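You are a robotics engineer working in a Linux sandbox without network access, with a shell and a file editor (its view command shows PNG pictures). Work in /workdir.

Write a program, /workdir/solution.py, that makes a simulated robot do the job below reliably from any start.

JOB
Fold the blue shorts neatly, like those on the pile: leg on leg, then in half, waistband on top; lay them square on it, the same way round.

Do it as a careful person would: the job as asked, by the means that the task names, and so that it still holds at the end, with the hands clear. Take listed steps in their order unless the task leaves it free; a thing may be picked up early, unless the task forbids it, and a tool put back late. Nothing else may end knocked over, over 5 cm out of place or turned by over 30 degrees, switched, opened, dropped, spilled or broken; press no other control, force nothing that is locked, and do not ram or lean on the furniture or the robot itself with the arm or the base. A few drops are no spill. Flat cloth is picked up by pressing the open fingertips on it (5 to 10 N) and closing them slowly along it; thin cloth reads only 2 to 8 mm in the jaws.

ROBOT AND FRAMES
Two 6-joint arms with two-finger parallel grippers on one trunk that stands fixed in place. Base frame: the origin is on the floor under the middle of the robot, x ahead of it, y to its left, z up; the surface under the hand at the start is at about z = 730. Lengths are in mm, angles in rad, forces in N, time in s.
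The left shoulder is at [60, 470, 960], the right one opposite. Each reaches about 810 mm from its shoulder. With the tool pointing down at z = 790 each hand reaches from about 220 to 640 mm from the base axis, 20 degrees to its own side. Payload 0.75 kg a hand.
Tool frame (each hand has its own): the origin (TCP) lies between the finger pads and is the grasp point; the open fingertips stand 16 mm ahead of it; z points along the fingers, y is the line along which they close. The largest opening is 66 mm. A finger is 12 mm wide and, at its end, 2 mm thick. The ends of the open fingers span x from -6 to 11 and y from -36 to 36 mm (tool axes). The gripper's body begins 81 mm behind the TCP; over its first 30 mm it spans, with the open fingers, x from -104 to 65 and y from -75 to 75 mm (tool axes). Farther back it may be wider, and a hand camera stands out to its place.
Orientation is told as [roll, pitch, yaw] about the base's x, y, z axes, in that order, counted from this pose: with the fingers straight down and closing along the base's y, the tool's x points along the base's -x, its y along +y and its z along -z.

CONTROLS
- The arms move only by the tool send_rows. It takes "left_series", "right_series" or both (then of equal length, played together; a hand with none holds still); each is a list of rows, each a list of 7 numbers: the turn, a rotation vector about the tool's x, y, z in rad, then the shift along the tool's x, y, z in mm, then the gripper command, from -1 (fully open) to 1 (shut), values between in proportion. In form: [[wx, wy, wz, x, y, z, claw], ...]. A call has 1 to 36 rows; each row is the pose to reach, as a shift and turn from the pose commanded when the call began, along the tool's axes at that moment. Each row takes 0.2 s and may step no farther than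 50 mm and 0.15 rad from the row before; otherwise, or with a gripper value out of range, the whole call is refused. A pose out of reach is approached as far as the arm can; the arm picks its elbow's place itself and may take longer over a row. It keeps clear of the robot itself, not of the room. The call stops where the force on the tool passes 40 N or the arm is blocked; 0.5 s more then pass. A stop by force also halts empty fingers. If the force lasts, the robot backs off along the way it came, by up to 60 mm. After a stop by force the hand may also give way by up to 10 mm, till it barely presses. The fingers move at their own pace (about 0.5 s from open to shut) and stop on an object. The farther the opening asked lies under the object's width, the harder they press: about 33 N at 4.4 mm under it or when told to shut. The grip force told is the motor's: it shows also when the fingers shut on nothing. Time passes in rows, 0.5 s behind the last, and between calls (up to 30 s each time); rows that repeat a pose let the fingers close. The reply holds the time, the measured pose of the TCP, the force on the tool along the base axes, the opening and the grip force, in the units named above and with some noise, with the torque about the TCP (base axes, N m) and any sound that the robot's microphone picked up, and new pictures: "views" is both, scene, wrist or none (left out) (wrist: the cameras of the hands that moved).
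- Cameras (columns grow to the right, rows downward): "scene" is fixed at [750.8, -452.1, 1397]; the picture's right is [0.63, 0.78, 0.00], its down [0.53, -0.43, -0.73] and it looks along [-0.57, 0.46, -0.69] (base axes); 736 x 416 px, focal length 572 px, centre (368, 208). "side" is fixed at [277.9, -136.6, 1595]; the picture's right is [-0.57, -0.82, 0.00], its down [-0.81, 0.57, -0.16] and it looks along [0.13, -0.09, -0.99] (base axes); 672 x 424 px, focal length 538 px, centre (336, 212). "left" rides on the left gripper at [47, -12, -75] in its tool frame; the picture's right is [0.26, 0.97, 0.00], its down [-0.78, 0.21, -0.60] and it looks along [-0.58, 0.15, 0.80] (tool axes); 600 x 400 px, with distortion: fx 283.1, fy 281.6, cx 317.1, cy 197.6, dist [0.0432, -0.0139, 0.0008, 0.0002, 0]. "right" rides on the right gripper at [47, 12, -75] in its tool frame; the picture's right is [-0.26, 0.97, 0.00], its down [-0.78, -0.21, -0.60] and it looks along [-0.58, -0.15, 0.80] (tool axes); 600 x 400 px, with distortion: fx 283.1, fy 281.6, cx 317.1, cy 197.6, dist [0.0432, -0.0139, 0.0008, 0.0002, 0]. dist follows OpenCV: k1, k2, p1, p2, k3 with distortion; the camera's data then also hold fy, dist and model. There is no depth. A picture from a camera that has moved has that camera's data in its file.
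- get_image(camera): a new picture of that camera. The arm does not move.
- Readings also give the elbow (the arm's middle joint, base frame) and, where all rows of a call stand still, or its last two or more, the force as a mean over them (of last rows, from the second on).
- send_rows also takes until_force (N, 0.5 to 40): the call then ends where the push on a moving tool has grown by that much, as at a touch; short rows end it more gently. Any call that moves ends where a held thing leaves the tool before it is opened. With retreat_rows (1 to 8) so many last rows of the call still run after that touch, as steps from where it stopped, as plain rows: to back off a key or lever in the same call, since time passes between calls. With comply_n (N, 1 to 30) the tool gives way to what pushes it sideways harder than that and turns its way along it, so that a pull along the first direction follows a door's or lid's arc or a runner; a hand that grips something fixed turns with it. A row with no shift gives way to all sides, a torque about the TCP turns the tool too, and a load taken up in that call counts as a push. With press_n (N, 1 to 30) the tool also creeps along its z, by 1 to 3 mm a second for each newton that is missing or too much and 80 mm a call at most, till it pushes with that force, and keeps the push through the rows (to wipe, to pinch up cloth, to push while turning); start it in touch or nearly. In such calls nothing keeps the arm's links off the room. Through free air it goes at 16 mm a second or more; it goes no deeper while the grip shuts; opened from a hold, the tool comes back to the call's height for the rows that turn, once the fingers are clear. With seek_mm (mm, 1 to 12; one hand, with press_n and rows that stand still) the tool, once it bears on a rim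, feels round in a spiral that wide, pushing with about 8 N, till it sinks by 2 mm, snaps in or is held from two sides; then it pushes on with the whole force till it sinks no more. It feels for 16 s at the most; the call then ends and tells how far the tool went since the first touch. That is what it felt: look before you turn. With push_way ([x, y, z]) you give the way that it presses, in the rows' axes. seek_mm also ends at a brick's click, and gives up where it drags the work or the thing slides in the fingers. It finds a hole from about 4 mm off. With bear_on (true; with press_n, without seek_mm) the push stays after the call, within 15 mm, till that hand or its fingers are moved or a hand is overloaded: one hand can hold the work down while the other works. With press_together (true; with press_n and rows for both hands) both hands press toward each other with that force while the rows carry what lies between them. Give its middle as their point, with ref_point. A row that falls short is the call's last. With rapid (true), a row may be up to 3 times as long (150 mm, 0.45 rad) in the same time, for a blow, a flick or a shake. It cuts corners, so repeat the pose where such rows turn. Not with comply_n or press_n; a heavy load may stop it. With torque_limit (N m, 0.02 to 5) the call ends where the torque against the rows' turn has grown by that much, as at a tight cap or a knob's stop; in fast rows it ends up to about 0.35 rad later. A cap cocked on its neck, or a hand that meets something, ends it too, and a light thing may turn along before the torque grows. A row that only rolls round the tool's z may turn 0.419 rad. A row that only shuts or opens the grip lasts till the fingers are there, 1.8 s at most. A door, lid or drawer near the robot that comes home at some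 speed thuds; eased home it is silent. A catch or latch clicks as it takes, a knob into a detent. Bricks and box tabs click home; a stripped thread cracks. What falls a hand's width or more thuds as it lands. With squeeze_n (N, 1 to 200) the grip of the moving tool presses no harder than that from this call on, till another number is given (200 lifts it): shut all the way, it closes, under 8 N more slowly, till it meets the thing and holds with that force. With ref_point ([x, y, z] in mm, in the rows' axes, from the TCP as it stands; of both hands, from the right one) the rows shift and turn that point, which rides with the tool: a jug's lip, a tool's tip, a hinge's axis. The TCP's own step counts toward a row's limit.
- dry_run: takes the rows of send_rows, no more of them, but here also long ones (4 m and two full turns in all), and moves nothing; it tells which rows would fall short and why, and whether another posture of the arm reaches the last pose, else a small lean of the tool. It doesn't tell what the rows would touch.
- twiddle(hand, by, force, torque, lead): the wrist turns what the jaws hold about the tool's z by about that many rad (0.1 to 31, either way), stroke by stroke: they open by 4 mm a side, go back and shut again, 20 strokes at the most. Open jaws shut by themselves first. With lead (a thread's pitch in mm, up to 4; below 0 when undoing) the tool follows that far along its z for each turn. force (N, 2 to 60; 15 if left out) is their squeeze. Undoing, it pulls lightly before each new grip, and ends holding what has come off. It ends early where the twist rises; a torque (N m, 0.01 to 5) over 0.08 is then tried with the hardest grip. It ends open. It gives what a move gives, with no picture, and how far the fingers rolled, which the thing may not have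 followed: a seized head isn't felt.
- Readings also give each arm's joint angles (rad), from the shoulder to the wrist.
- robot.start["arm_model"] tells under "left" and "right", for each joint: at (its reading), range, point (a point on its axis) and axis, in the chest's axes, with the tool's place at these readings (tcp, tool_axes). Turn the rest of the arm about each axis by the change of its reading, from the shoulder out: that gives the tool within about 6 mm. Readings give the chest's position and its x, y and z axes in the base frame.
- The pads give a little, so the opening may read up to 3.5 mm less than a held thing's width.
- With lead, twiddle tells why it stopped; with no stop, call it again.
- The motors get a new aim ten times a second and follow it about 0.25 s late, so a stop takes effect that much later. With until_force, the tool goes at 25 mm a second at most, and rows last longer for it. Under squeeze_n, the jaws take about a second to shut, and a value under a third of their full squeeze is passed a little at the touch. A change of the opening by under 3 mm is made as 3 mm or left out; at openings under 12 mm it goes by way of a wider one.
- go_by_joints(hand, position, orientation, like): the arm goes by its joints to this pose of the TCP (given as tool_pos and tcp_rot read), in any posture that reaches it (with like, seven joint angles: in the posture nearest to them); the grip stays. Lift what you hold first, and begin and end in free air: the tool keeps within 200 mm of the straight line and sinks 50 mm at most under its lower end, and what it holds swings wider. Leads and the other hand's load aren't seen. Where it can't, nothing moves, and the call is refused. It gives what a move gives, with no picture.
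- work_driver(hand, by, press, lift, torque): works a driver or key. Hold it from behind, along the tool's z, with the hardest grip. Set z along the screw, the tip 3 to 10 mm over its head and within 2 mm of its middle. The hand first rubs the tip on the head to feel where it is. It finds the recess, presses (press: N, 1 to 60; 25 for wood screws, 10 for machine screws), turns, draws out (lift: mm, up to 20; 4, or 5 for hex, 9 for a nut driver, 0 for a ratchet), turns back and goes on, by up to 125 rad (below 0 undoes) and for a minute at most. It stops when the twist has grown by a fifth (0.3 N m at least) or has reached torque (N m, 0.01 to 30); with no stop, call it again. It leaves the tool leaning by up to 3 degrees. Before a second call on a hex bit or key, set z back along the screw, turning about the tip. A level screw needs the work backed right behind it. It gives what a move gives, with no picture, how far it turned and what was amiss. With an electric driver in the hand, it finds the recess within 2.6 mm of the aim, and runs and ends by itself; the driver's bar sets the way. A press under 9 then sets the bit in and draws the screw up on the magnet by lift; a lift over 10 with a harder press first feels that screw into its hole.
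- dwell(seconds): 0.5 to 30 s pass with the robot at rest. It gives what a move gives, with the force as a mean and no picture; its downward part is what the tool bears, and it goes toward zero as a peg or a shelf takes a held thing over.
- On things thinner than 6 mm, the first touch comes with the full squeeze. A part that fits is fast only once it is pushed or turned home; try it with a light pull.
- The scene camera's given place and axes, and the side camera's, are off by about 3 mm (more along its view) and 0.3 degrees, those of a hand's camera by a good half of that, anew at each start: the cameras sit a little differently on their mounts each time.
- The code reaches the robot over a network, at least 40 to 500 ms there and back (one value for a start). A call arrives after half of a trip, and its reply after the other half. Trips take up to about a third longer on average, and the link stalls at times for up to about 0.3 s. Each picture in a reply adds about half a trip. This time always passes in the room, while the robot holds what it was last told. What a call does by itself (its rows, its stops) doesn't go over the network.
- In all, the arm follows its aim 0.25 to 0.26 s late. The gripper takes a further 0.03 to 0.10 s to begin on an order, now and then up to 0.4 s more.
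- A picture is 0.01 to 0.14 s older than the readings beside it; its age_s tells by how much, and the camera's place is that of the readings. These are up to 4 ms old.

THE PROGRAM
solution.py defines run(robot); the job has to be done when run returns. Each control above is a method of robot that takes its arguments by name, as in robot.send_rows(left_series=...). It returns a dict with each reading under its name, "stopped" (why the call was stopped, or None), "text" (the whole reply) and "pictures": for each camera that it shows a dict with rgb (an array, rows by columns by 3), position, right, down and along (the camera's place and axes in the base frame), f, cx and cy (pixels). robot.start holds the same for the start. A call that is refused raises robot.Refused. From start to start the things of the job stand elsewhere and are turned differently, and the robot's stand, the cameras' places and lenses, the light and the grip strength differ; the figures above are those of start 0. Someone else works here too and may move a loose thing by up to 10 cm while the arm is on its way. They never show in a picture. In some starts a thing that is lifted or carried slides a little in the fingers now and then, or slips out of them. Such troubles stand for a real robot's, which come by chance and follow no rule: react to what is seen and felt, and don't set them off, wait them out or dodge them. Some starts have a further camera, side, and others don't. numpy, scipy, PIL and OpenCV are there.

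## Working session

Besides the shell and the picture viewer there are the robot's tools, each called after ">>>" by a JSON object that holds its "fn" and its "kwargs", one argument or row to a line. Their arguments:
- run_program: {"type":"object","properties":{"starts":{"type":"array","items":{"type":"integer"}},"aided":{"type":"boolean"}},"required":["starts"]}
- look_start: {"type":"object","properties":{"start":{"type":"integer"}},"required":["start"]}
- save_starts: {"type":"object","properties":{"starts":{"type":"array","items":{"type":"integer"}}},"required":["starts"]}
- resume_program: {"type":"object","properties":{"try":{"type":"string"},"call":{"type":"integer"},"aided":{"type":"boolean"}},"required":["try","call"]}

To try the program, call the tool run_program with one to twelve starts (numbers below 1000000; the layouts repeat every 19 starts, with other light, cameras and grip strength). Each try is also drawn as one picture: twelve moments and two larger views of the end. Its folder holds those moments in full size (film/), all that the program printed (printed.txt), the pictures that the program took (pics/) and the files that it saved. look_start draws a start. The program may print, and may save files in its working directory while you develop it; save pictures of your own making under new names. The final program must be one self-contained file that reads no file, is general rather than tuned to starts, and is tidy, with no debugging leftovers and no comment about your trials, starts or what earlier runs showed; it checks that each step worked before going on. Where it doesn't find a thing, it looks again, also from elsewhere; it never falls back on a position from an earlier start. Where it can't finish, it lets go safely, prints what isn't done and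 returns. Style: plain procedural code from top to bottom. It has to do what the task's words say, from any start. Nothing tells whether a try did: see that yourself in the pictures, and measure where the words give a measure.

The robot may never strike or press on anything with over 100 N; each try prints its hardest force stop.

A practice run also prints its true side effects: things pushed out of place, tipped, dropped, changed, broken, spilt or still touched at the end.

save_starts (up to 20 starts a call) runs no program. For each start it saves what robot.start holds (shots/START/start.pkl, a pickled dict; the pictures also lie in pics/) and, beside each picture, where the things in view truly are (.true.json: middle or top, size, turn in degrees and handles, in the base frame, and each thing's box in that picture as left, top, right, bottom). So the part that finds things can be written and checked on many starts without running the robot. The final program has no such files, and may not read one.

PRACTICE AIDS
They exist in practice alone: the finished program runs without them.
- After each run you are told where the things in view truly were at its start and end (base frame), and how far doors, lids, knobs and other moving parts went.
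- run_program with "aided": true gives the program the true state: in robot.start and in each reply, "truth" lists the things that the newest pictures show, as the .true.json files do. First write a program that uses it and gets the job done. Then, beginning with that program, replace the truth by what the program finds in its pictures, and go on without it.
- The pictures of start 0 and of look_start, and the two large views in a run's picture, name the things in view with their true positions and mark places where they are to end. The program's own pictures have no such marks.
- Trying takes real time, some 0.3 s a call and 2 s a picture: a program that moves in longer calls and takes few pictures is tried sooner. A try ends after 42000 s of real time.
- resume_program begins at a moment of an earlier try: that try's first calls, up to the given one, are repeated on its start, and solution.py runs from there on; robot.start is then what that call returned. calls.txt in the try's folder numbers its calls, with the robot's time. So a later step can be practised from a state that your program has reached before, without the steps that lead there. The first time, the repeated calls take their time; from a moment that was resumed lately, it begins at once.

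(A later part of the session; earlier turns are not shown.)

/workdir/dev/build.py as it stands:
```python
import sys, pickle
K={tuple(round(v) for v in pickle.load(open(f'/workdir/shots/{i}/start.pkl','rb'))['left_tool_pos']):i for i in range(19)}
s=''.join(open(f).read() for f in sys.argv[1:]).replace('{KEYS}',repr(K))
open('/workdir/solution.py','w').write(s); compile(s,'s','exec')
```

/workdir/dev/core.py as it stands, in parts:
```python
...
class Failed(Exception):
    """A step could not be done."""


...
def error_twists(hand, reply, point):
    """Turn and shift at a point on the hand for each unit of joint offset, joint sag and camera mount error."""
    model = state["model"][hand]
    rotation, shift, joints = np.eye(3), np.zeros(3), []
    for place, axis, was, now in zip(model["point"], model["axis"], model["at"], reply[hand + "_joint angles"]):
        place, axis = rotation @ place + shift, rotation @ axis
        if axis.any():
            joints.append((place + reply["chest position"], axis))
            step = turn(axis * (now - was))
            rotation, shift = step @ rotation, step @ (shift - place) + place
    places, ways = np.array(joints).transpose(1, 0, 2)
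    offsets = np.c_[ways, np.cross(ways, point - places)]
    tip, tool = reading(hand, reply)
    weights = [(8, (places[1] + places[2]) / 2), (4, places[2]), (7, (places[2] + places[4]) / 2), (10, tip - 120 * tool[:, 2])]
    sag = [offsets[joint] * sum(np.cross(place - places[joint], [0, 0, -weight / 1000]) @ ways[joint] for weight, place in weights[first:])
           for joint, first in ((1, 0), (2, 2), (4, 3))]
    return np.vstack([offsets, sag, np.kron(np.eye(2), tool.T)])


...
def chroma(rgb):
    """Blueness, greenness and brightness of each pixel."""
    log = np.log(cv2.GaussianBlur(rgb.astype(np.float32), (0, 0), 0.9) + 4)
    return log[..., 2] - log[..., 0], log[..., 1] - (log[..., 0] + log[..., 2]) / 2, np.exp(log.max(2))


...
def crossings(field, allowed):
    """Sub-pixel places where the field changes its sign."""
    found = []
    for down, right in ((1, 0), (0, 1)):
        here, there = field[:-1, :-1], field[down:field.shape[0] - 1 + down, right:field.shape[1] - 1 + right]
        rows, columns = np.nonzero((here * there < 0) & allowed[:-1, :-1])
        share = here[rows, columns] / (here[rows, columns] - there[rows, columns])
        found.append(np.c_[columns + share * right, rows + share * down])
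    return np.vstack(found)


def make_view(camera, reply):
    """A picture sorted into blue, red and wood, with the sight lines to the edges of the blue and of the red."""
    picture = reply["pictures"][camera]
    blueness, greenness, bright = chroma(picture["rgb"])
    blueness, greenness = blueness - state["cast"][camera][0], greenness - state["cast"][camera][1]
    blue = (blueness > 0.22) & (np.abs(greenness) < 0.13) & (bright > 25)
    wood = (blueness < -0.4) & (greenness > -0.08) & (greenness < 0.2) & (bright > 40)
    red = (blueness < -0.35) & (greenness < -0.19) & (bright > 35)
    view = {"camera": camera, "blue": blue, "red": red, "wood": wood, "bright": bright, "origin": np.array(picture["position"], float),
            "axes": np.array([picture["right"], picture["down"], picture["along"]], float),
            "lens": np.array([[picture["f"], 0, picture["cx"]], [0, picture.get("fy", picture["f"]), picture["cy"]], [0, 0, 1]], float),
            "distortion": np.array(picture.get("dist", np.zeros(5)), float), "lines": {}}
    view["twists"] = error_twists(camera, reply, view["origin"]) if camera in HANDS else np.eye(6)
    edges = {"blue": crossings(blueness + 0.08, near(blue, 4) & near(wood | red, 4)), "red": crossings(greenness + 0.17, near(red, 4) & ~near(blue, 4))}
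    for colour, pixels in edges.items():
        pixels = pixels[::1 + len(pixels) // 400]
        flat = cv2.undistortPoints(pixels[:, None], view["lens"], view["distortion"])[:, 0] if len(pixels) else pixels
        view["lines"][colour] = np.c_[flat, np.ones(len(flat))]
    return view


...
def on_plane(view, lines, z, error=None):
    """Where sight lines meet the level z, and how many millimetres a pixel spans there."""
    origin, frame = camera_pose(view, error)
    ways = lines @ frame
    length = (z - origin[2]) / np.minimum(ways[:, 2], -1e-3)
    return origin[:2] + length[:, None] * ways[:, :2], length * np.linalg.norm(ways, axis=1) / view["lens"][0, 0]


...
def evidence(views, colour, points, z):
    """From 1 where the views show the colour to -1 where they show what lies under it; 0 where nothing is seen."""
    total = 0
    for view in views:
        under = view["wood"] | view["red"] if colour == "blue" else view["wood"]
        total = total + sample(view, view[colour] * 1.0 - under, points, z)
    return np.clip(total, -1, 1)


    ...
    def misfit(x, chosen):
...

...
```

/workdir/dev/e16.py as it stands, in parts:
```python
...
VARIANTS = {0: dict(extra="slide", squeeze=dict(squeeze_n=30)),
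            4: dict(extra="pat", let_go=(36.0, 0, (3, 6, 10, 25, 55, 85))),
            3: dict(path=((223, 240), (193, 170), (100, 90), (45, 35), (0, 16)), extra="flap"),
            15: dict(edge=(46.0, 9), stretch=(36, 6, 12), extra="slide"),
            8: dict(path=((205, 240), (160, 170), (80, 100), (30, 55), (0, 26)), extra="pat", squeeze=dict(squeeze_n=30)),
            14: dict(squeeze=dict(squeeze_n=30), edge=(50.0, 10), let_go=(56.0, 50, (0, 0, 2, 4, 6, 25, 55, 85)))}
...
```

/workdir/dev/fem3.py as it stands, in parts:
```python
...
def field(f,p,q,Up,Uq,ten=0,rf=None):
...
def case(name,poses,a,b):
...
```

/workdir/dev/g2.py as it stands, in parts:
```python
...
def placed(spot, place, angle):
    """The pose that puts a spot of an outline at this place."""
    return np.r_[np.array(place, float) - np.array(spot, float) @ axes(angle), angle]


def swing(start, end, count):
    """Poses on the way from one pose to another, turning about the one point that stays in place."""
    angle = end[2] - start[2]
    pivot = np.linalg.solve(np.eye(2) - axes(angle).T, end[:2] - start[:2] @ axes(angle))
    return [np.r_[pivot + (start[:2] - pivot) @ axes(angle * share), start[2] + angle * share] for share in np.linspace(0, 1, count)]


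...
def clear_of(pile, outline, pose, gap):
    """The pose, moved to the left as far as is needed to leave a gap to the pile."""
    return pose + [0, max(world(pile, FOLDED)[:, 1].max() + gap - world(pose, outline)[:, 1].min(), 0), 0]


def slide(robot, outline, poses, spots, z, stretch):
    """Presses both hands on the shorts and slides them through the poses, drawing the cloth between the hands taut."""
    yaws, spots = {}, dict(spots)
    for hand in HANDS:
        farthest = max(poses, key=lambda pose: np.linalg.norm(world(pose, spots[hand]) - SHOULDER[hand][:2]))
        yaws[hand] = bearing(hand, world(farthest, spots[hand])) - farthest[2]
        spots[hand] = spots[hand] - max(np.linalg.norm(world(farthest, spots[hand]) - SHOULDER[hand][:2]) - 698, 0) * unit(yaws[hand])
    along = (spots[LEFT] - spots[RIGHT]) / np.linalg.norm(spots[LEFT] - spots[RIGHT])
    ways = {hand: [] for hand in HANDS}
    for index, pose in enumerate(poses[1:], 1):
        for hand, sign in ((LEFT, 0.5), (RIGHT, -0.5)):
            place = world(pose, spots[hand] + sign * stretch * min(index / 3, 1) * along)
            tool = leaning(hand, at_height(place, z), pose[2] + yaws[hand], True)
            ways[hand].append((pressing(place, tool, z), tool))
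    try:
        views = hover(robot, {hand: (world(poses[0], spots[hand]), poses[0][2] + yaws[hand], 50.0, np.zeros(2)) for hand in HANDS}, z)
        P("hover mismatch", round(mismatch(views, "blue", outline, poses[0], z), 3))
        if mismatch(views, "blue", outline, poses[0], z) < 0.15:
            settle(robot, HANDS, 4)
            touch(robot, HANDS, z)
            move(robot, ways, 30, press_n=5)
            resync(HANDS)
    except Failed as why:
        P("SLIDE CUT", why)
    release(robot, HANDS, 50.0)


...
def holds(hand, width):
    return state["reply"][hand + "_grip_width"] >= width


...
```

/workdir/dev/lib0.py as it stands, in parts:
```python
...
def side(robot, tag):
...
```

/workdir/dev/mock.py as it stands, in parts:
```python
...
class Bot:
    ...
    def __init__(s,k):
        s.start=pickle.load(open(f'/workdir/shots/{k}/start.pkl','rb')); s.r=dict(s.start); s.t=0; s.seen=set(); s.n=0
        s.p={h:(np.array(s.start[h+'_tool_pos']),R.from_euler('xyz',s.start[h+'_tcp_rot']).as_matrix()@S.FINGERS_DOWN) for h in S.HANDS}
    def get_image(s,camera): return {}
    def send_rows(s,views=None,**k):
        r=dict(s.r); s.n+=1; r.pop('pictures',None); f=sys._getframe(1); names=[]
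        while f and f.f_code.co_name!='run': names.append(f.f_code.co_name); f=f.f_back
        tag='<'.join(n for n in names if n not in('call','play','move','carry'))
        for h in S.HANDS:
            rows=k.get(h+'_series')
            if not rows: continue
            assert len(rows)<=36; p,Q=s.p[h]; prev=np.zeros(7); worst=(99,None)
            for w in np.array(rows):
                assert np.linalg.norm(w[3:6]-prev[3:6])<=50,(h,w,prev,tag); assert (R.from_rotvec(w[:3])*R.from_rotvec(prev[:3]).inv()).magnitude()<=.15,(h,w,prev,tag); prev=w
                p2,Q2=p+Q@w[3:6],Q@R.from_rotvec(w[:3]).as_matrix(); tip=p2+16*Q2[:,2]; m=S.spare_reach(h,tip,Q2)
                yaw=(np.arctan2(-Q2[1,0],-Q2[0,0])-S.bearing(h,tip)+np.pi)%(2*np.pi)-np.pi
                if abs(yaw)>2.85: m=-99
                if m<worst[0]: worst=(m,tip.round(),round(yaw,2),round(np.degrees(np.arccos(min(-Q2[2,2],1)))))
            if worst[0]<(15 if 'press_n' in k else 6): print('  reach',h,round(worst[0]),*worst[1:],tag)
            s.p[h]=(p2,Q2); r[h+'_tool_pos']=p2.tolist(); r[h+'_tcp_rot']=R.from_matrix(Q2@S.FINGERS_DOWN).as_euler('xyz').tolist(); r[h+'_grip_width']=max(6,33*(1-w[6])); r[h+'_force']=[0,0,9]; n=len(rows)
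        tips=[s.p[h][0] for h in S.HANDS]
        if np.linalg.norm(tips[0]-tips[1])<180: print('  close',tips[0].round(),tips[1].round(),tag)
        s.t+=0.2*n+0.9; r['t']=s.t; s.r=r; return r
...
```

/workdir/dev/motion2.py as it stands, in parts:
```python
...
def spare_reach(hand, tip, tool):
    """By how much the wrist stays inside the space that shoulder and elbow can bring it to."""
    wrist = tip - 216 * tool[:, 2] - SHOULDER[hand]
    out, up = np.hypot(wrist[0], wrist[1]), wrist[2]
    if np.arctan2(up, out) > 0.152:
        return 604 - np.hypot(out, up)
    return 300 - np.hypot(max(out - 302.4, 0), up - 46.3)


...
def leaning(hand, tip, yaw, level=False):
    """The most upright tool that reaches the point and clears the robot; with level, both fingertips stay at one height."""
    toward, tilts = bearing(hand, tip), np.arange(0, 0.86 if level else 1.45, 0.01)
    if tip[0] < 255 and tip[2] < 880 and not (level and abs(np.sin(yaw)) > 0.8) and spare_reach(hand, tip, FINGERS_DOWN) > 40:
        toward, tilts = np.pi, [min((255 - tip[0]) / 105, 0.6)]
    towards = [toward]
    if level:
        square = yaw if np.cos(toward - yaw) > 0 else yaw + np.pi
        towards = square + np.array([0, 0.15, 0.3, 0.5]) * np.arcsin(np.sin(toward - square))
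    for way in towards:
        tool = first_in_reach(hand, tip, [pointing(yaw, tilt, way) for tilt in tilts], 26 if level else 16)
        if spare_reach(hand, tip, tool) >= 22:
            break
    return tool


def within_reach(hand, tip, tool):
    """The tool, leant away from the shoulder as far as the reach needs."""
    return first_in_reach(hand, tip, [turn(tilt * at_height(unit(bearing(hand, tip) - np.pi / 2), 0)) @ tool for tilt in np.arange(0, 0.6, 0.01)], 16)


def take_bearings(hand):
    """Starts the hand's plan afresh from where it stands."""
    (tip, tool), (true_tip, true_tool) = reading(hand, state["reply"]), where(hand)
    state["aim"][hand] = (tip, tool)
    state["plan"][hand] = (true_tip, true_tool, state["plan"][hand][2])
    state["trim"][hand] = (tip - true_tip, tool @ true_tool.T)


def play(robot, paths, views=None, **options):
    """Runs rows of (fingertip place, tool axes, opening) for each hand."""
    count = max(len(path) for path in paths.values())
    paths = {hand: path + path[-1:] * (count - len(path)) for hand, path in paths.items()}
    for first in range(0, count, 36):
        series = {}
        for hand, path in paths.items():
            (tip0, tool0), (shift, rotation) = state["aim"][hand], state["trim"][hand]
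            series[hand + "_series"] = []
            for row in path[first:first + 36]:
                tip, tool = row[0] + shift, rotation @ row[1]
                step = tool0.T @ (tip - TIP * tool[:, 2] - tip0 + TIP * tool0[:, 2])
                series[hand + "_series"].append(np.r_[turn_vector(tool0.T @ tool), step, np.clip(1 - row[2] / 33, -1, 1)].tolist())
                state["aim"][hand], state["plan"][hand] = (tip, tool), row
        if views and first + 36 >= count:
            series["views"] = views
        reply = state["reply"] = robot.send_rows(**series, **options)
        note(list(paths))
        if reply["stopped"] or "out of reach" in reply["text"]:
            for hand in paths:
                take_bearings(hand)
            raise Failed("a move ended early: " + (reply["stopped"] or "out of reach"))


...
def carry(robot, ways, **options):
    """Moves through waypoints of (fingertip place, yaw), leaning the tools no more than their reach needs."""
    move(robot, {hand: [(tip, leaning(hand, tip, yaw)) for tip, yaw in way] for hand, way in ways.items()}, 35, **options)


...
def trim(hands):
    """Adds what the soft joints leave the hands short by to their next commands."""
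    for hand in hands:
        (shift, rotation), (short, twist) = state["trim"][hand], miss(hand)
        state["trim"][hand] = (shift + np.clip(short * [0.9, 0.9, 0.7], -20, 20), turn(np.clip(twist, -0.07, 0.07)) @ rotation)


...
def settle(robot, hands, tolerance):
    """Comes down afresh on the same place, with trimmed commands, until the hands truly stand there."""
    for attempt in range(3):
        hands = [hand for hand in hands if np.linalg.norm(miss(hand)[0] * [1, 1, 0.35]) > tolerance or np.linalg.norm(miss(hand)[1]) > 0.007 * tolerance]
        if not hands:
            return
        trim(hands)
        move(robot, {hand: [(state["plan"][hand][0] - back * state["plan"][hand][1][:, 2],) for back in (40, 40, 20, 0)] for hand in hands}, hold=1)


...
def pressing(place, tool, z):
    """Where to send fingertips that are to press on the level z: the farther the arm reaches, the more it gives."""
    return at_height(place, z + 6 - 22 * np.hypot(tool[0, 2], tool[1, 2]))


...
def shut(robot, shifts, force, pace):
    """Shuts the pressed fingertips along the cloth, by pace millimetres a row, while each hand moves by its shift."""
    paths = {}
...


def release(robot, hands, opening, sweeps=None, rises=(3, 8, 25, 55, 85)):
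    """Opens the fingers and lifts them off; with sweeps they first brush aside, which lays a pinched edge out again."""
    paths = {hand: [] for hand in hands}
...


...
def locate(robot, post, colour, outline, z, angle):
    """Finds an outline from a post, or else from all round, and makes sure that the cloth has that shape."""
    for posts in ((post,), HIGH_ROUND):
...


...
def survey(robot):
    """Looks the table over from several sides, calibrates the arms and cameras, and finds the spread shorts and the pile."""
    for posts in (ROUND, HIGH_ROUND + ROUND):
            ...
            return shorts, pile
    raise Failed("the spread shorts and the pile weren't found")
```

View /workdir/runs/024_start15/film.png

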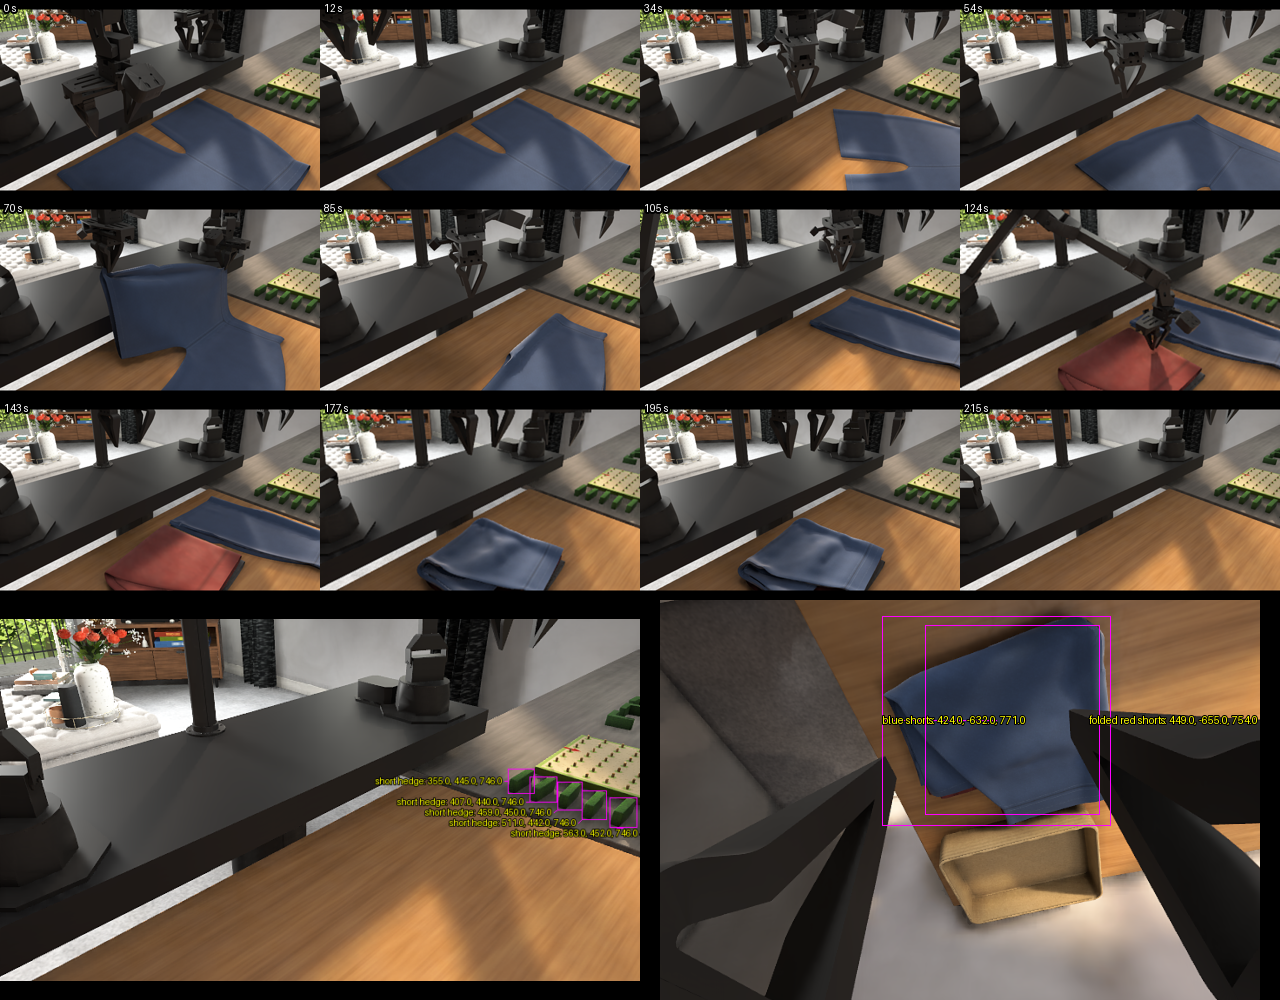

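```bash
mkdir -p /workdir/fin && cd /workdir && cat > fin/a.py <<'EOF'
"""Folds the blue shorts like those on the pile and lays them square on it.

1. The arms and cameras are calibrated on the outline of the spread shorts.
2. The shorts are slid through a quarter turn, folded leg on leg, and slid back.
3. Only the right hand reaches the pile, so the pile is drawn up beside the shorts.
4. Both hands lift the shorts by the line of the second fold and lay them on the pile, waistband on top.
5. The pile is pushed back to where it stood.

A pose on the table is (x, y, angle). Outlines and spots on the shorts are (u, n): u runs from the hems towards the waist
(on folded shorts from the cross fold), n to the left of the centre seam. A tool is the matrix of the hand's axes.
"""
import cv2
import numpy as np
from scipy.optimize import least_squares
from scipy.spatial.transform import Rotation

LEFT, RIGHT = "left", "right"
HANDS = (LEFT, RIGHT)
SHOULDER = {LEFT: np.array([60.0, 470.0, 960.0]), RIGHT: np.array([60.0, -470.0, 960.0])}
FINGERS_DOWN = np.diag([-1.0, 1.0, -1.0])
TIP = 16.0                      # fingertips ahead of the TCP
OPEN = 66.0

TABLE = 730.0
PILE_TOP = TABLE + 32
PILE_EDGE = TABLE + 19          # the level at which the pile's outline is seen
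PACKET_EDGE = PILE_TOP + 12     # the same for the folded blue shorts on it

SIDE = np.array([(187, 0), (183, 8), (172, 15), (150, 19), (0, 35), (0, 318), (165, 303), (177, 298), (188, 287), (210, 286),
                 (250, 279), (300, 265), (350, 246), (400, 223), (440, 198), (483, 198), (478, 160), (478, 0)], float)
SPREAD = np.vstack([SIDE, SIDE[-2:0:-1] * [1, -1]])
HALVED = SIDE[::-1] * [1, -1]
FOLDED = np.array([(2, -9), (280, -4), (279, -201), (240, -202), (204, -222), (204, -297), (191, -298), (191, -311),
                   (60, -301), (3, -286)], float)
LENGTH = 480.0                  # from the hems to the waist
CENTRE = np.array([240.0, 0.0])     # of the spread shorts
MIDDLE = np.array([139.0, -158.5])  # of folded shorts

MAP_X, MAP_Y, CELL = (-50.0, 1050.0), (-950.0, 600.0), 5.0
ARM_DOUBT = np.r_[[0.03] * 6, [0.003] * 3, [0.003] * 3, [1.5] * 3]   # joint offsets, joint sag, the camera's turn and shift
MOUNT_DOUBT = np.r_[[0.005] * 3, [3.0] * 3]                          # a fixed camera's turn and shift

# The last reply, each camera's errors and colour cast, and for each hand its plan (where it is meant to be),
# its aim (what it was told) and its trim (the difference).
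state = {}


class Failed(Exception):
    """A step could not be done."""


# ---------------------------------------------------------------- geometry

def unit(angle):
    return np.array([np.cos(angle), np.sin(angle)])


def axes(angle):
    return np.array([unit(angle), unit(angle + np.pi / 2)])


def world(pose, spots):
    return pose[:2] + np.asarray(spots, float) @ axes(pose[2])


def local(pose, places):
    return (np.asarray(places, float) - pose[:2]) @ axes(pose[2]).T


def leftward(pose):
    return unit(pose[2] + np.pi / 2)


def placed(spot, place, angle):
    """The pose that puts a spot of an outline at this place."""
    return np.r_[np.asarray(place, float) - np.asarray(spot, float) @ axes(angle), angle]


def at_height(place, z):
    return np.array([place[0], place[1], z], float)


def distance(place, other):
    return np.linalg.norm(np.subtract(place, other), axis=-1)


def apart(pose, other, spots):
    """How far the spots lie apart at most between two poses."""
    return distance(world(pose, spots), world(other, spots)).max()


def turn(vector):
    return Rotation.from_rotvec(vector).as_matrix()


def turn_vector(matrix):
    return Rotation.from_matrix(matrix).as_rotvec()


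def grid(xs, ys):
    return np.stack(np.meshgrid(xs, ys, indexing="ij"), -1)


def outside(outline, spots):
    """The distance of the spots from an outline, negative inside it."""
    edge = np.roll(outline, -1, 0) - outline
    offset = spots[:, None] - outline
    rest = offset - np.clip((offset * edge).sum(2) / (edge * edge).sum(1), 0, 1)[..., None] * edge
    gap = np.hypot(rest[..., 0], rest[..., 1]).min(1)
    with np.errstate(divide="ignore", invalid="ignore"):
        share = offset[..., 1] / edge[:, 1]
        crossed = (share >= 0) & (share < 1) & (offset[..., 0] < share * edge[:, 0])
    return np.where(crossed.sum(1) % 2, -gap, gap)


# ---------------------------------------------------------------- where the hands truly are

def reading(hand, reply):
    """The fingertips' place and the tool, as the motors tell them."""
    tool = Rotation.from_euler("xyz", reply[hand + "_tcp_rot"]).as_matrix() @ FINGERS_DOWN
    return np.array(reply[hand + "_tool_pos"]) + TIP * tool[:, 2], tool


def error_twists(hand, reply, point):
    """Turn and shift at a point on the hand for each unit of joint offset, joint sag and camera mount error."""
    model = state["model"][hand]
    rotation, shift, joints = np.eye(3), np.zeros(3), []
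    for place, axis, was, now in zip(model["point"], model["axis"], model["at"], reply[hand + "_joint angles"]):
        place, axis = rotation @ place + shift, rotation @ axis
        if axis.any():
            joints.append((place + reply["chest position"], axis))
            step = turn(axis * (now - was))
            rotation, shift = step @ rotation, step @ (shift - place) + place
    places, ways = np.array(joints).transpose(1, 0, 2)
    offsets = np.c_[ways, np.cross(ways, point - places)]
    tip, tool = reading(hand, reply)
    weights = [(8, (places[1] + places[2]) / 2), (4, places[2]), (7, (places[2] + places[4]) / 2), (10, tip - 120 * tool[:, 2])]
    sags = []
    for joint, first in ((1, 0), (2, 2), (4, 3)):
        moment = sum(np.cross(place - places[joint], [0, 0, -weight / 1000]) for weight, place in weights[first:])
        sags.append(offsets[joint] * (moment @ ways[joint]))
    return np.vstack([offsets, sags, np.kron(np.eye(2), tool.T)])


def where(hand):
    """The fingertips' true place and the true tool."""
    tip, tool = reading(hand, state["reply"])
    twist = state["error"][hand][:9] @ error_twists(hand, state["reply"], tip)[:9]
    return tip + twist[3:], turn(twist[:3]) @ tool


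def holds(hand, width):
    """Whether the shut fingers have cloth of at least this thickness between them."""
    return state["plan"][hand][2] == 0 and state["reply"][hand + "_grip_width"] >= width


# ---------------------------------------------------------------- pictures

def chroma(rgb):
    """Blueness, greenness and brightness of each pixel."""
    log = np.log(cv2.GaussianBlur(rgb.astype(np.float32), (0, 0), 0.9) + 4)
    return log[..., 2] - log[..., 0], log[..., 1] - (log[..., 0] + log[..., 2]) / 2, np.exp(log.max(2))


def colour_cast(pictures):
    """A camera's cast: the shift that brings its commonest hues onto denim blue, wood and grey."""
    blueness, greenness, bright = np.hstack([np.array(chroma(picture["rgb"])).reshape(3, -1) for picture in pictures])
    hues, shifts = np.arange(-1.5, 1.5, 0.02), np.arange(-0.45, 0.46, 0.02)
    counts = np.sqrt(np.convolve(np.histogram(blueness[bright > 50], len(hues), (-1.51, 1.49))[0], np.hanning(11), "same"))
    scores = sum(share * np.interp(shifts + hue, hues, counts) for hue, share in ((0.5, 1), (-0.71, 1), (-0.02, 0.5)))
    shift = shifts[scores.argmax()]
    blue = (np.abs(blueness - shift - 0.5) < 0.15) & (bright > 50)
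    return shift, np.median(greenness[blue]) + 0.03 if blue.sum() > 500 else 0.0


def near(mask, radius):
    solid = cv2.morphologyEx(mask.astype(np.uint8), cv2.MORPH_OPEN, np.ones((3, 3), np.uint8))
    return cv2.dilate(solid, cv2.getStructuringElement(cv2.MORPH_ELLIPSE, (2 * radius + 1,) * 2)) > 0


def crossings(field, allowed):
    """Sub-pixel places where the field changes its sign."""
    found = []
    for down, right in ((1, 0), (0, 1)):
        here, there = field[:-1, :-1], field[down:field.shape[0] - 1 + down, right:field.shape[1] - 1 + right]
        rows, columns = np.nonzero((here * there < 0) & allowed[:-1, :-1])
        share = here[rows, columns] / (here[rows, columns] - there[rows, columns])
        found.append(np.c_[columns + share * right, rows + share * down])
    return np.vstack(found)


def make_view(camera, reply):
    """A picture sorted into blue, red and wood, with the sight lines to the edges of the blue and of the red."""
    picture = reply["pictures"][camera]
    blueness, greenness, bright = chroma(picture["rgb"])
    blueness, greenness = blueness - state["cast"][camera][0], greenness - state["cast"][camera][1]
    blue = (blueness > 0.22) & (np.abs(greenness) < 0.13) & (bright > 25)
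    wood = (blueness < -0.4) & (greenness > -0.08) & (greenness < 0.2) & (bright > 40)
    red = (blueness < -0.35) & (greenness < -0.19) & (bright > 35)
    lens = np.array([[picture["f"], 0, picture["cx"]], [0, picture.get("fy", picture["f"]), picture["cy"]], [0, 0, 1]], float)
    view = {"camera": camera, "blue": blue, "red": red, "wood": wood, "lens": lens, "lines": {},
            "distortion": np.array(picture.get("dist", np.zeros(5)), float), "origin": np.array(picture["position"], float),
            "axes": np.array([picture["right"], picture["down"], picture["along"]], float)}
    view["twists"] = error_twists(camera, reply, view["origin"]) if camera in HANDS else np.eye(6)
    edges = {"blue": crossings(blueness + 0.08, near(blue, 4) & near(wood | red, 4)),
             "red": crossings(greenness + 0.17, near(red, 4) & ~near(blue, 4))}
    for colour, pixels in edges.items():
        pixels = pixels[::1 + len(pixels) // 400]
        flat = cv2.undistortPoints(pixels[:, None], lens, view["distortion"])[:, 0] if len(pixels) else pixels
        view["lines"][colour] = np.c_[flat, np.ones(len(flat))]
    return view


def camera_pose(view, error=None):
    twist = (state["error"][view["camera"]] if error is None else error) @ view["twists"]
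    return view["origin"] + twist[3:], view["axes"] @ turn(twist[:3]).T


def on_plane(view, lines, z, error=None):
    """Where sight lines meet the level z, and how many millimetres a pixel spans there."""
    origin, frame = camera_pose(view, error)
    ways = lines @ frame
    length = (z - origin[2]) / np.minimum(ways[:, 2], -1e-3)
    return origin[:2] + length[:, None] * ways[:, :2], length * np.linalg.norm(ways, axis=1) / view["lens"][0, 0]


def sample(view, image, places, z):
    """What an image of this view shows at places on the level z; 0 outside the picture."""
    origin, frame = camera_pose(view)
    seen = (places - origin[:2]) @ frame[:, :2].T + (z - origin[2]) * frame[:, 2]
    flat = seen[..., :2] / np.maximum(seen[..., 2:], 1e-3)
    radius = np.minimum((flat ** 2).sum(-1, keepdims=True), 3)
    bent = flat * (1 + view["distortion"][0] * radius + view["distortion"][1] * radius ** 2)
    pixels = bent * np.diag(view["lens"])[:2] + view["lens"][:2, 2]
    return cv2.remap(image.astype(np.float32), np.clip(pixels, -9, 9999).astype(np.float32), None, cv2.INTER_LINEAR)


def evidence(views, colour, places, z):
    """From 1 where the views show the colour to -1 where they show what lies under it; 0 where nothing is seen."""
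    total = 0
    for view in views:
        under = view["wood"] | view["red"] if colour == "blue" else view["wood"]
        total = total + sample(view, view[colour] * 1.0 - under, places, z)
    return np.clip(total, -1, 1)


def edge_points(views, colour, z):
    found = [on_plane(view, view["lines"][colour], z) for view in views]
    return np.vstack([places[span < 3.5] for places, span in found])


# ---------------------------------------------------------------- finding outlines

def search(views, colour, outline, z, angle):
    """The rough pose, turned by about this angle, at which the outline best encloses the colour; None if there is none."""
    seen = evidence(views, colour, grid(np.arange(*MAP_X, CELL), np.arange(*MAP_Y, CELL)), z).astype(np.float32)
    best_score, best = 0.5, None
    for tried in angle + np.arange(-0.6, 0.61, 0.04):
        corners = outline @ axes(tried)
        low = corners.min(0) - 30
        inner = np.zeros(((corners.max(0) + 30 - low) / CELL).astype(int), np.uint8)
        cv2.fillPoly(inner, [np.round((corners - low)[:, ::-1] / CELL).astype(np.int32)], 1)
        pattern = 2 * inner.astype(np.float32) - cv2.dilate(inner, np.ones((11, 11), np.uint8))
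        scores = cv2.matchTemplate(seen, pattern, cv2.TM_CCORR) / inner.sum()
        cell = np.unravel_index(scores.argmax(), scores.shape)
        if scores[cell] > best_score:
            best_score, best = scores[cell], np.r_[[MAP_X[0], MAP_Y[0]] + CELL * np.array(cell) - low, tried]
    return best


def refine(points, outline, pose, gates=(25, 12)):
    """The pose that lays the outline on the edge points near it; None if they are too few."""
    for gate in gates:
        chosen = points[np.abs(outside(outline, local(pose, points))) < gate]
        if len(chosen) < 40:
            return None
        pose = least_squares(lambda p: outside(outline, local(p, chosen)), pose, loss="cauchy", f_scale=gate / 4, x_scale=[1, 1, 0.004]).x
    return pose


def find(views, colour, outline, z, angle):
    rough = search(views, colour, outline, z, angle)
    return None if rough is None else refine(edge_points(views, colour, z), outline, rough)


def mismatch(views, colour, outline, pose, z):
    """The share of what is seen along the outline that has the wrong colour for this pose."""
    spots = grid(np.arange(-80.0, 570, 10), np.arange(-400.0, 410, 10))
    gap = outside(outline, spots.reshape(-1, 2)).reshape(spots.shape[:2])
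    seen = evidence(views, colour, world(pose, spots), z) * np.sign(gap) * (np.abs(gap) > 20) * (np.abs(gap) < 80)
    return (seen > 0.5).sum() / ((np.abs(seen) > 0.5).sum() + 50)


def offset_seen(views, hand, outline, pose, spot, z):
    """How far the blue edges round a spot lie from where the pose has them, in this hand's view; None if they aren't seen."""
    points = edge_points([view for view in views if view["camera"] == hand], "blue", z)
    shift = np.zeros(2)
    for gate in (45, 15, 6):
        spots = local(pose, points - shift)
        chosen = points[(np.abs(outside(outline, spots)) < gate) & (distance(spots, spot) < 55 + gate)]
        if len(chosen) < 15:
            return None
        shift = least_squares(lambda s: np.r_[outside(outline, local(pose, chosen - s)), 0.2 * s], shift, loss="soft_l1", f_scale=gate / 5).x
    return shift


def calibrate(views, pose):
    """Fits the errors of all cameras and joints, and the pose of the spread shorts, to the shorts' edges. Also tells the misfit."""
    cameras = sorted({view["camera"] for view in views})
    doubts = [ARM_DOUBT if camera in HANDS else MOUNT_DOUBT for camera in cameras]
    cuts = np.cumsum([len(doubt) for doubt in doubts])

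    def unpack(x):
        *parts, shift = np.split(x, cuts)
        return {camera: part * doubt for camera, part, doubt in zip(cameras, parts, doubts)}, pose + shift * [5, 5, 0.02]

    def misfits(x, chosen):
        errors, shorts = unpack(x)
        found = [on_plane(view, lines, TABLE + 3, errors[view["camera"]]) for view, lines in zip(views, chosen)]
        return [(outside(SPREAD, local(shorts, places)), span) for places, span in found]

    def residuals(x, chosen, weight):
        return np.concatenate([weight * gap / (span + 0.5) for gap, span in misfits(x, chosen)] + [x[:-3]])

    x = np.zeros(cuts[-1] + 3)
    every = [view["lines"]["blue"][::1 + len(view["lines"]["blue"]) // 100] for view in views]
    for gate, weight in ((70, 0.1), (12, 0.3)):
        chosen = [lines[(np.abs(gap) < gate) & (span < 3.5)] for lines, (gap, span) in zip(every, misfits(x, every))]
        x = least_squares(residuals, x, loss="soft_l1", max_nfev=25, args=(chosen, weight)).x
    return *unpack(x), np.median(np.abs(np.concatenate([gap for gap, _ in misfits(x, every)])))


# ---------------------------------------------------------------- reach

def pointing(yaw, tilt=0.0, toward=0.0):
    """The tool whose fingers close across the direction yaw, tilted from straight down towards a direction."""
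    return turn(tilt * at_height(unit(toward - np.pi / 2), 0)) @ turn([0, 0, yaw]) @ FINGERS_DOWN


def bearing(hand, place):
    return np.arctan2(place[1] - SHOULDER[hand][1], place[0] - SHOULDER[hand][0])


def spare_reach(hand, tip, tool):
    """By how much the wrist stays inside the space that shoulder and elbow can bring it to."""
    wrist = tip - 216 * tool[:, 2] - SHOULDER[hand]
    out, up = np.hypot(wrist[0], wrist[1]), wrist[2]
    if np.arctan2(up, out) > 0.152:
        return 604 - np.hypot(out, up)
    return 300 - np.hypot(max(out - 302.4, 0), up - 46.3)


def first_in_reach(hand, tip, tools, margin):
    return tools[np.argmax([min(spare_reach(hand, tip, tool), margin) for tool in tools])]


def leaning(hand, tip, yaw, level=False):
    """The most upright tool that reaches the point and clears the robot; with level, both fingertips stay at one height."""
    toward, tilts = bearing(hand, tip), np.arange(0, 0.86 if level else 1.45, 0.01)
    by_the_trunk = tip[0] < 255 and tip[2] < 880 and spare_reach(hand, tip, FINGERS_DOWN) > 40
    if by_the_trunk and not (level and abs(np.sin(yaw)) > 0.8):
        toward, tilts = np.pi, [min((255 - tip[0]) / 105, 0.6)]
    towards = [toward]
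    if level:
        square = yaw if np.cos(toward - yaw) > 0 else yaw + np.pi
        towards = square + np.array([0, 0.15, 0.3, 0.5]) * np.arcsin(np.sin(toward - square))
    for way in towards:
        tool = first_in_reach(hand, tip, [pointing(yaw, tilt, way) for tilt in tilts], 26 if level else 16)
        if spare_reach(hand, tip, tool) >= 22:
            break
    return tool


def within_reach(hand, tip, tool):
    """The tool, leant away from the shoulder as far as the reach needs."""
    axis = at_height(unit(bearing(hand, tip) - np.pi / 2), 0)
    return first_in_reach(hand, tip, [turn(tilt * axis) @ tool for tilt in np.arange(0, 0.6, 0.01)], 16)


# ---------------------------------------------------------------- moving

def take_bearings(hand):
    """Starts the hand's plan afresh from where it stands."""
    (tip, tool), (true_tip, true_tool) = reading(hand, state["reply"]), where(hand)
    state["aim"][hand] = (tip, tool)
    state["plan"][hand] = (true_tip, true_tool, state["plan"][hand][2])
    state["trim"][hand] = (tip - true_tip, tool @ true_tool.T)


def play(robot, paths, views=None, **options):
    """Runs rows of (fingertip place, tool, opening) for each hand."""
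    count = max(len(path) for path in paths.values())
    paths = {hand: path + path[-1:] * (count - len(path)) for hand, path in paths.items()}
    for first in range(0, count, 36):
        series = {"views": views} if views and first + 36 >= count else {}
        for hand, path in paths.items():
            (first_tip, first_tool), (shift, rotation) = state["aim"][hand], state["trim"][hand]
            rows = series[hand + "_series"] = []
            for row in path[first:first + 36]:
                tip, tool = row[0] + shift, rotation @ row[1]
                step = first_tool.T @ (tip - TIP * tool[:, 2] - first_tip + TIP * first_tool[:, 2])
                rows.append(np.r_[turn_vector(first_tool.T @ tool), step, np.clip(1 - 2 * row[2] / OPEN, -1, 1)].tolist())
                state["aim"][hand], state["plan"][hand] = (tip, tool), row
        try:
            state["reply"] = robot.send_rows(**series, **options)
            trouble = state["reply"]["stopped"] or ("out of reach" if "out of reach" in state["reply"]["text"] else None)
        except robot.Refused as refusal:
            trouble = refusal
        if trouble:
            for hand in paths:
                take_bearings(hand)
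            raise Failed(f"a move ended early ({trouble})")


def move(robot, ways, step=45.0, hold=0, **options):
    """Leads the hands together through waypoints of (fingertip place, tool, opening); what one leaves out stays as it is."""
    paths = {}
    for hand in ways:
        (tip, tool), (shift, rotation) = state["aim"][hand], state["trim"][hand]
        paths[hand] = [(tip - shift, rotation.T @ tool, state["plan"][hand][2])]
    last = {hand: state["plan"][hand] for hand in ways}
    for index in range(max(len(way) for way in ways.values())):
        legs, count = {}, 1
        for hand, way in ways.items():
            start, given = paths[hand][-1], way[min(index, len(way) - 1)]
            goal = last[hand] = (*given, *last[hand][len(given):])
            shift, spin = goal[0] - start[0], turn_vector(goal[1] @ start[1].T)
            legs[hand] = (start, shift, spin, goal[2])
            count = max(count, int(np.ceil(np.linalg.norm(shift) / step)), int(np.ceil(np.linalg.norm(spin) / 0.14)))
        for hand, ((tip, tool, gap), shift, spin, opening) in legs.items():
            for share in np.arange(1, count + 1) / count:
                paths[hand].append((tip + share * shift, turn(share * spin) @ tool, (1 - share) * gap + share * opening))
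    play(robot, {hand: path[1:] + path[-1:] * hold for hand, path in paths.items()}, **options)


def carry(robot, ways, **options):
    """Moves through waypoints of (fingertip place, yaw), leaning the tools no more than their reach needs."""
    move(robot, {hand: [(tip, leaning(hand, tip, yaw)) for tip, yaw in way] for hand, way in ways.items()}, 35, **options)


def miss(hand):
    """The shift and the turn from where the hand truly stands to where it is meant to be."""
    (tip, tool), (goal_tip, goal_tool, _) = where(hand), state["plan"][hand]
    return goal_tip - tip, turn_vector(goal_tool @ tool.T)


def trim(hands):
    """Adds what the soft joints leave the hands short by to their next commands."""
    for hand in hands:
        (shift, rotation), (short, twist) = state["trim"][hand], miss(hand)
        state["trim"][hand] = (shift + np.clip(short * [0.9, 0.9, 0.7], -20, 20), turn(np.clip(twist, -0.07, 0.07)) @ rotation)


def retarget(hand, shift):
    """Shifts the place where the hand is meant to be; settle then takes it there."""
    state["plan"][hand] = (state["plan"][hand][0] + shift, *state["plan"][hand][1:])
    state["trim"][hand] = (state["trim"][hand][0] - shift, state["trim"][hand][1])


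def settle(robot, hands, tolerance):
    """Comes down afresh on the same place, with trimmed commands, until the hands truly stand there."""
    for _ in range(3):
        misses = {hand: miss(hand) for hand in hands}
        hands = [hand for hand, (short, twist) in misses.items()
                 if np.linalg.norm(short * [1, 1, 0.35]) > tolerance or np.linalg.norm(twist) > 0.007 * tolerance]
        if not hands:
            return
        trim(hands)
        plans = {hand: state["plan"][hand] for hand in hands}
        move(robot, {hand: [(tip - back * tool[:, 2],) for back in (40, 40, 20, 0)] for hand, (tip, tool, _) in plans.items()}, hold=1)


def hover(robot, grips, z, **options):
    """Brings the hands over grips of (place, yaw, opening, dip). The finger that dip points to stands that much lower."""
    ways = {}
    for hand, (place, yaw, opening, dip) in grips.items():
        tool = turn(np.cross([0, 0, 1], at_height(dip, 0)) / opening) @ leaning(hand, at_height(place, z), yaw, True)
        tip = at_height(place, z + 23)
        ways[hand] = [(tip - 45 * tool[:, 2], tool, opening), (tip,)]
    move(robot, ways, hold=2, **options)


def pressing(place, tool, z):
    """Where to send fingertips that are to press on the level z: the farther the arm reaches, the more it gives."""
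    return at_height(place, z + 6 - 22 * np.hypot(tool[0, 2], tool[1, 2]))


def touch(robot, hands, z):
    """Sets the fingertips on what lies under them, pressing on until each hand feels it."""
    rises = (6, 0, 0, 0, 0, 0)
    for _ in range(5):
        plans = {hand: state["plan"][hand] for hand in hands}
        paths = {hand: [(pressing(tip, tool, z + up), tool, gap) for up in rises] for hand, (tip, tool, gap) in plans.items()}
        try:
            play(robot, paths, press_n=4)
        except Failed:
            continue
        hands, rises = [hand for hand in hands if state["reply"][hand + "_force"][2] < 5], (0, 0, 0)
        if not hands:
            return


def note_sinking(hands):
    """Brings plan and aim up to date with how far the hands sank while they pressed."""
    for hand in hands:
        tip, tool, opening = state["plan"][hand]
        sunk = at_height((0, 0), pressing(tip, tool, where(hand)[0][2] - 11)[2] - tip[2])
        state["aim"][hand] = (state["aim"][hand][0] + sunk, state["aim"][hand][1])
        state["plan"][hand] = (tip + sunk, tool, opening)


def shut(robot, shifts, force, pace):
    """Shuts the pressed fingertips along the cloth, by pace millimetres a row, while each hand moves by its shift."""
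    paths = {hand: [] for hand in shifts}
    for hand, shift in shifts.items():
        tip, tool, opening = state["plan"][hand]
        for row, gap in enumerate([*np.arange(opening - pace, 12, -pace), 0.0]):
            share = min((opening - gap + pace / 2) / opening, 1)
            nudge = 0.15 * (-1) ** row      # a row without any shift would wait for the fingers
            paths[hand].append((tip + at_height(share * shift + nudge, 0), tool, gap))
    play(robot, paths, press_n=force)
    note_sinking(shifts)


def release(robot, hands, opening, sweeps=None, rises=(3, 8)):
    """Opens the fingers and lifts them off; with sweeps they first brush aside, which lays a pinched edge out again."""
    paths = {hand: [] for hand in hands}
    for hand in hands:
        start, tool, gap = state["plan"][hand]
        for row, up in enumerate((*rises, 25, 55, 85), 1):
            tip = start + at_height(sweeps[hand] * min(row / len(rises), 1) if sweeps else (0, 0), up)
            paths[hand].append((tip, within_reach(hand, tip, tool), max(gap + (opening - gap) * min(row / 3, 1), 14)))
    play(robot, paths)


# ---------------------------------------------------------------- looking

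def both(tip, yaw, tilt):
    """A post of (fingertip place, yaw, tilt) for the left hand, and its mirror image for the right."""
    return {LEFT: (tip, yaw, tilt), RIGHT: ((tip[0], -tip[1], tip[2]), -yaw, tilt)}


ROUND = (both((340, 190, 980), -0.3, 0.0), both((560, 230, 980), -2.0, 0.3), both((430, 250, 1100), -1.2, 0.0),
         both((290, 430, 1100), -0.6, -0.2))
HIGH_ROUND = (both((330, 250, 1130), -0.2, 0.0), both((450, 330, 1100), -1.5, 0.1), both((290, 560, 1100), 0.0, -0.1))
OVER_TURNED = both((440, 280, 1020), -1.0, 0.1)
OVER_CROSSWISE = both((400, 280, 1020), -1.0, 0.1)
OVER_HALVED = {LEFT: ((380, 370, 1020), -0.6, 0.1), RIGHT: ((380, -80, 1020), 0.9, 0.2)}
ASIDE = both((340, 330, 1040), -0.5, 0.0)


def over_pile(pile):
    x, y = world(pile, MIDDLE)
    return {RIGHT: ((max(x - 130, 290), y - 40, 1080), 0.0, 0.0)}


def round_pile(pile):
    (x, y), side = world(pile, MIDDLE), world(pile, (MIDDLE[0], 0))[1]
    return [{RIGHT: ((max(x - 110, 285), y - 50, 1080), 0.0, -0.25), LEFT: ((x, side + 120, 1045), -1.4, 0.22)},
            {RIGHT: ((x + 10, y - 50, 1080), 0.0, 0.0)}]


def go_to(robot, post, **options):
    ways = {}
    for hand, (tip, yaw, tilt) in post.items():
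        tip = np.array(tip, float)
        ways[hand] = [(tip, pointing(yaw, tilt, bearing(hand, tip)), OPEN)]
    move(robot, ways, **options)


def shoot(robot, *posts):
    """Takes the open hands to the posts for a picture each, then adds those of the fixed cameras."""
    shots = []
    for post in posts:
        go_to(robot, post, hold=2, views="wrist")
        shots += [(hand, state["reply"]) for hand in state["reply"]["pictures"]]
    return shots + [(camera, robot.get_image(camera=camera)) for camera in state["cameras"] if camera not in HANDS]


def look(robot, *posts):
    return [make_view(*shot) for shot in shoot(robot, *posts)]


def last_views():
    return [make_view(camera, state["reply"]) for camera in state["reply"]["pictures"]]


def locate(robot, post, colour, outline, z, angle):
    """Finds an outline from a post, or else from all round, and makes sure that the cloth has that shape."""
    for posts in ((post,), HIGH_ROUND):
        views = look(robot, *posts)
        pose = find(views, colour, outline, z, angle)
        if pose is not None and mismatch(views, colour, outline, pose, z) < 0.12:
            return pose
    raise Failed(f"the {colour} shorts don't lie as they should")


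def survey(robot):
    """Looks the table over from several sides, calibrates the arms and cameras, and finds the spread shorts and the pile."""
    for posts in (ROUND, HIGH_ROUND + ROUND):
        shots = shoot(robot, *posts)
        state["cast"] = {camera: colour_cast([reply["pictures"][camera] for name, reply in shots if name == camera])
                         for camera in state["cameras"]}
        views = [make_view(*shot) for shot in shots]
        shorts = search(views, "blue", SPREAD, TABLE + 3, 0.0)
        if shorts is None:
            continue
        state["error"], shorts, misfit = calibrate(views, shorts)
        for hand in HANDS:
            take_bearings(hand)
        pile = find(views, "red", FOLDED, PILE_EDGE, 0.0)
        if misfit < 2 and pile is not None:
            return shorts, pile
    raise Failed("the spread shorts and the pile weren't found")


# ---------------------------------------------------------------- sliding and pinching cloth

def swing(start, end, count):
    """Poses on the way from one pose to another, turning about the one point that stays in place."""
    angle = end[2] - start[2]
    pivot = np.linalg.solve(np.eye(2) - axes(angle).T, end[:2] - start[:2] @ axes(angle))
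    return [np.r_[pivot + (start[:2] - pivot) @ axes(angle * share), start[2] + angle * share] for share in np.linspace(0, 1, count)]


def glide(start, end, spot, count):
    """Poses on the way from one pose to another, with one spot going straight."""
    ends = [np.r_[world(pose, spot), pose[2]] for pose in (start, end)]
    return [placed(spot, (x, y), angle) for x, y, angle in np.linspace(*ends, count)]


def clear_of(pile, outline, pose, gap):
    """The pose, moved to the left as far as is needed to leave a gap to the pile."""
    return pose + [0, max(world(pile, FOLDED)[:, 1].max() + gap - world(pose, outline)[:, 1].min(), 0), 0]


def slide(robot, outline, poses, spots, z, stretch):
    """Presses both hands on the shorts and slides them through the poses, drawing the cloth between the hands taut.

    It is left undone where the shorts no longer lie at the first pose; the caller looks at the outcome in any case."""
    yaws, spots = {}, dict(spots)
    for hand in HANDS:
        reaches = [distance(world(pose, spots[hand]), SHOULDER[hand][:2]) for pose in poses]
        farthest = poses[np.argmax(reaches)]
        yaws[hand] = bearing(hand, world(farthest, spots[hand])) - farthest[2]
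        spots[hand] = spots[hand] - max(max(reaches) - 698, 0) * unit(yaws[hand])
    along = (spots[LEFT] - spots[RIGHT]) / distance(spots[LEFT], spots[RIGHT])
    ways = {hand: [] for hand in HANDS}
    for index, pose in enumerate(poses[1:], 1):
        for hand, sign in ((LEFT, 0.5), (RIGHT, -0.5)):
            place = world(pose, spots[hand] + sign * stretch * min(index / 3, 1) * along)
            tool = leaning(hand, at_height(place, z), pose[2] + yaws[hand], True)
            ways[hand].append((pressing(place, tool, z), tool))
    try:
        hover(robot, {hand: (world(poses[0], spots[hand]), poses[0][2] + yaws[hand], 50.0, (0, 0)) for hand in HANDS}, z, views="wrist")
        if mismatch(last_views(), "blue", outline, poses[0], z) < 0.15:
            settle(robot, HANDS, 4)
            touch(robot, HANDS, z)
            move(robot, ways, 30, press_n=5)
            note_sinking(HANDS)
    except Failed as why:
        print("A slide was cut short:", why)
    release(robot, HANDS, 50.0)


def pinch(robot, outline, pose, edges, z, opening, beside, force, pace, follow):
    """Pinches edges given as (spot, side, yaw, dip): one finger lands so far beside the edge, the other on the cloth.

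    While the fingers shut, the hand goes inward by the share follow of its opening, so that the outer finger scoops.
    Without follow the edge is a corner, and the hand is aimed at it in both directions."""
    out = {hand: side * leftward(pose) for hand, (_, side, _, _) in edges.items()}
    hover(robot, {hand: (world(pose, spot) - (opening / 2 - beside) * out[hand], pose[2] + yaw, opening, dip * out[hand])
                  for hand, (spot, _, yaw, dip) in edges.items()}, z, views="wrist")
    views = last_views()
    for hand, (spot, _, _, _) in edges.items():
        offset = offset_seen(views, hand, outline, pose, spot, z)
        if offset is None:
            raise Failed(f"the edge to be pinched isn't under the {hand} hand")
        retarget(hand, at_height(offset @ out[hand] * out[hand] if follow else offset, 0))
    settle(robot, edges, 2.5)
    touch(robot, list(edges), z)
    shut(robot, {hand: -follow * opening * out[hand] for hand in edges}, force, pace)


EOF
cat > fin/b.py <<'EOF'
# ---------------------------------------------------------------- leg on leg

CORNER = {LEFT: np.array([458.0, 198.0]), RIGHT: np.array([28.0, 315.0])}   # the waist's and the hem's
CORNER_YAW = {LEFT: -np.pi, RIGHT: 0.0}
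CORNER_INSET = {LEFT: 4.0, RIGHT: 15.0}     # a corner is let go this far short, since brushing it out carries it on


def turn_spread(robot, shorts, pile, centre):
    """Slides the spread shorts through a quarter turn, which brings both corners of one side within reach."""
    for _ in range(6):
        if shorts[2] < 0.45:
            goal, spots, stretch = placed(CENTRE, (615, min(105, centre + 165)), 0.77), {LEFT: (410, 105), RIGHT: (140, -185)}, 26
        else:
            goal, spots, stretch = placed(CENTRE, (580, -40), 1.62), {LEFT: (140, 255), RIGHT: (112, -120)}, 6
        goal = clear_of(pile, SPREAD, goal, 25)
        if shorts[2] > 1.4 and apart(shorts, goal, SPREAD) < 60 and world(shorts, CORNER[RIGHT])[0] > 242:
            return shorts
        poses = swing(shorts, goal, 9)
        slide(robot, SPREAD, poses[:2] + [clear_of(pile, SPREAD, pose, 12) for pose in poses[2:]], spots, TABLE + 2, stretch)
        shorts = locate(robot, OVER_TURNED, "blue", SPREAD, TABLE + 3, (shorts[2] + 3 * goal[2]) / 4)
    raise Failed("the shorts couldn't be turned")


def grip_corners(robot, shorts):
    """Pinches the near waist corner and the near hem corner. Tells the shorts' pose and how much cloth each hand has bitten."""
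    bite, missing = {}, HANDS
    for opening in (34.0, 40.0, 40.0, 46.0):
        edges = {hand: (CORNER[hand], 1, CORNER_YAW[hand], 1.5) for hand in missing}
        try:
            pinch(robot, SPREAD, shorts, edges, TABLE + 2, opening, beside=9, force=7, pace=OPEN, follow=0)
        except Failed as why:
            print("A pinch was cut short:", why)
            release(robot, HANDS, 40.0)
            shorts, missing = locate(robot, OVER_TURNED, "blue", SPREAD, TABLE + 3, shorts[2]), HANDS
            continue
        bite.update({hand: opening - 9 for hand in missing})
        missing = [hand for hand in missing if not holds(hand, 1)]
        if not missing:
            return shorts, bite
        release(robot, missing, 40.0, {hand: 12 * leftward(shorts) for hand in missing})
    raise Failed("the corners couldn't be pinched")


def lead_corners(robot, pose, span, hem, waist, **options):
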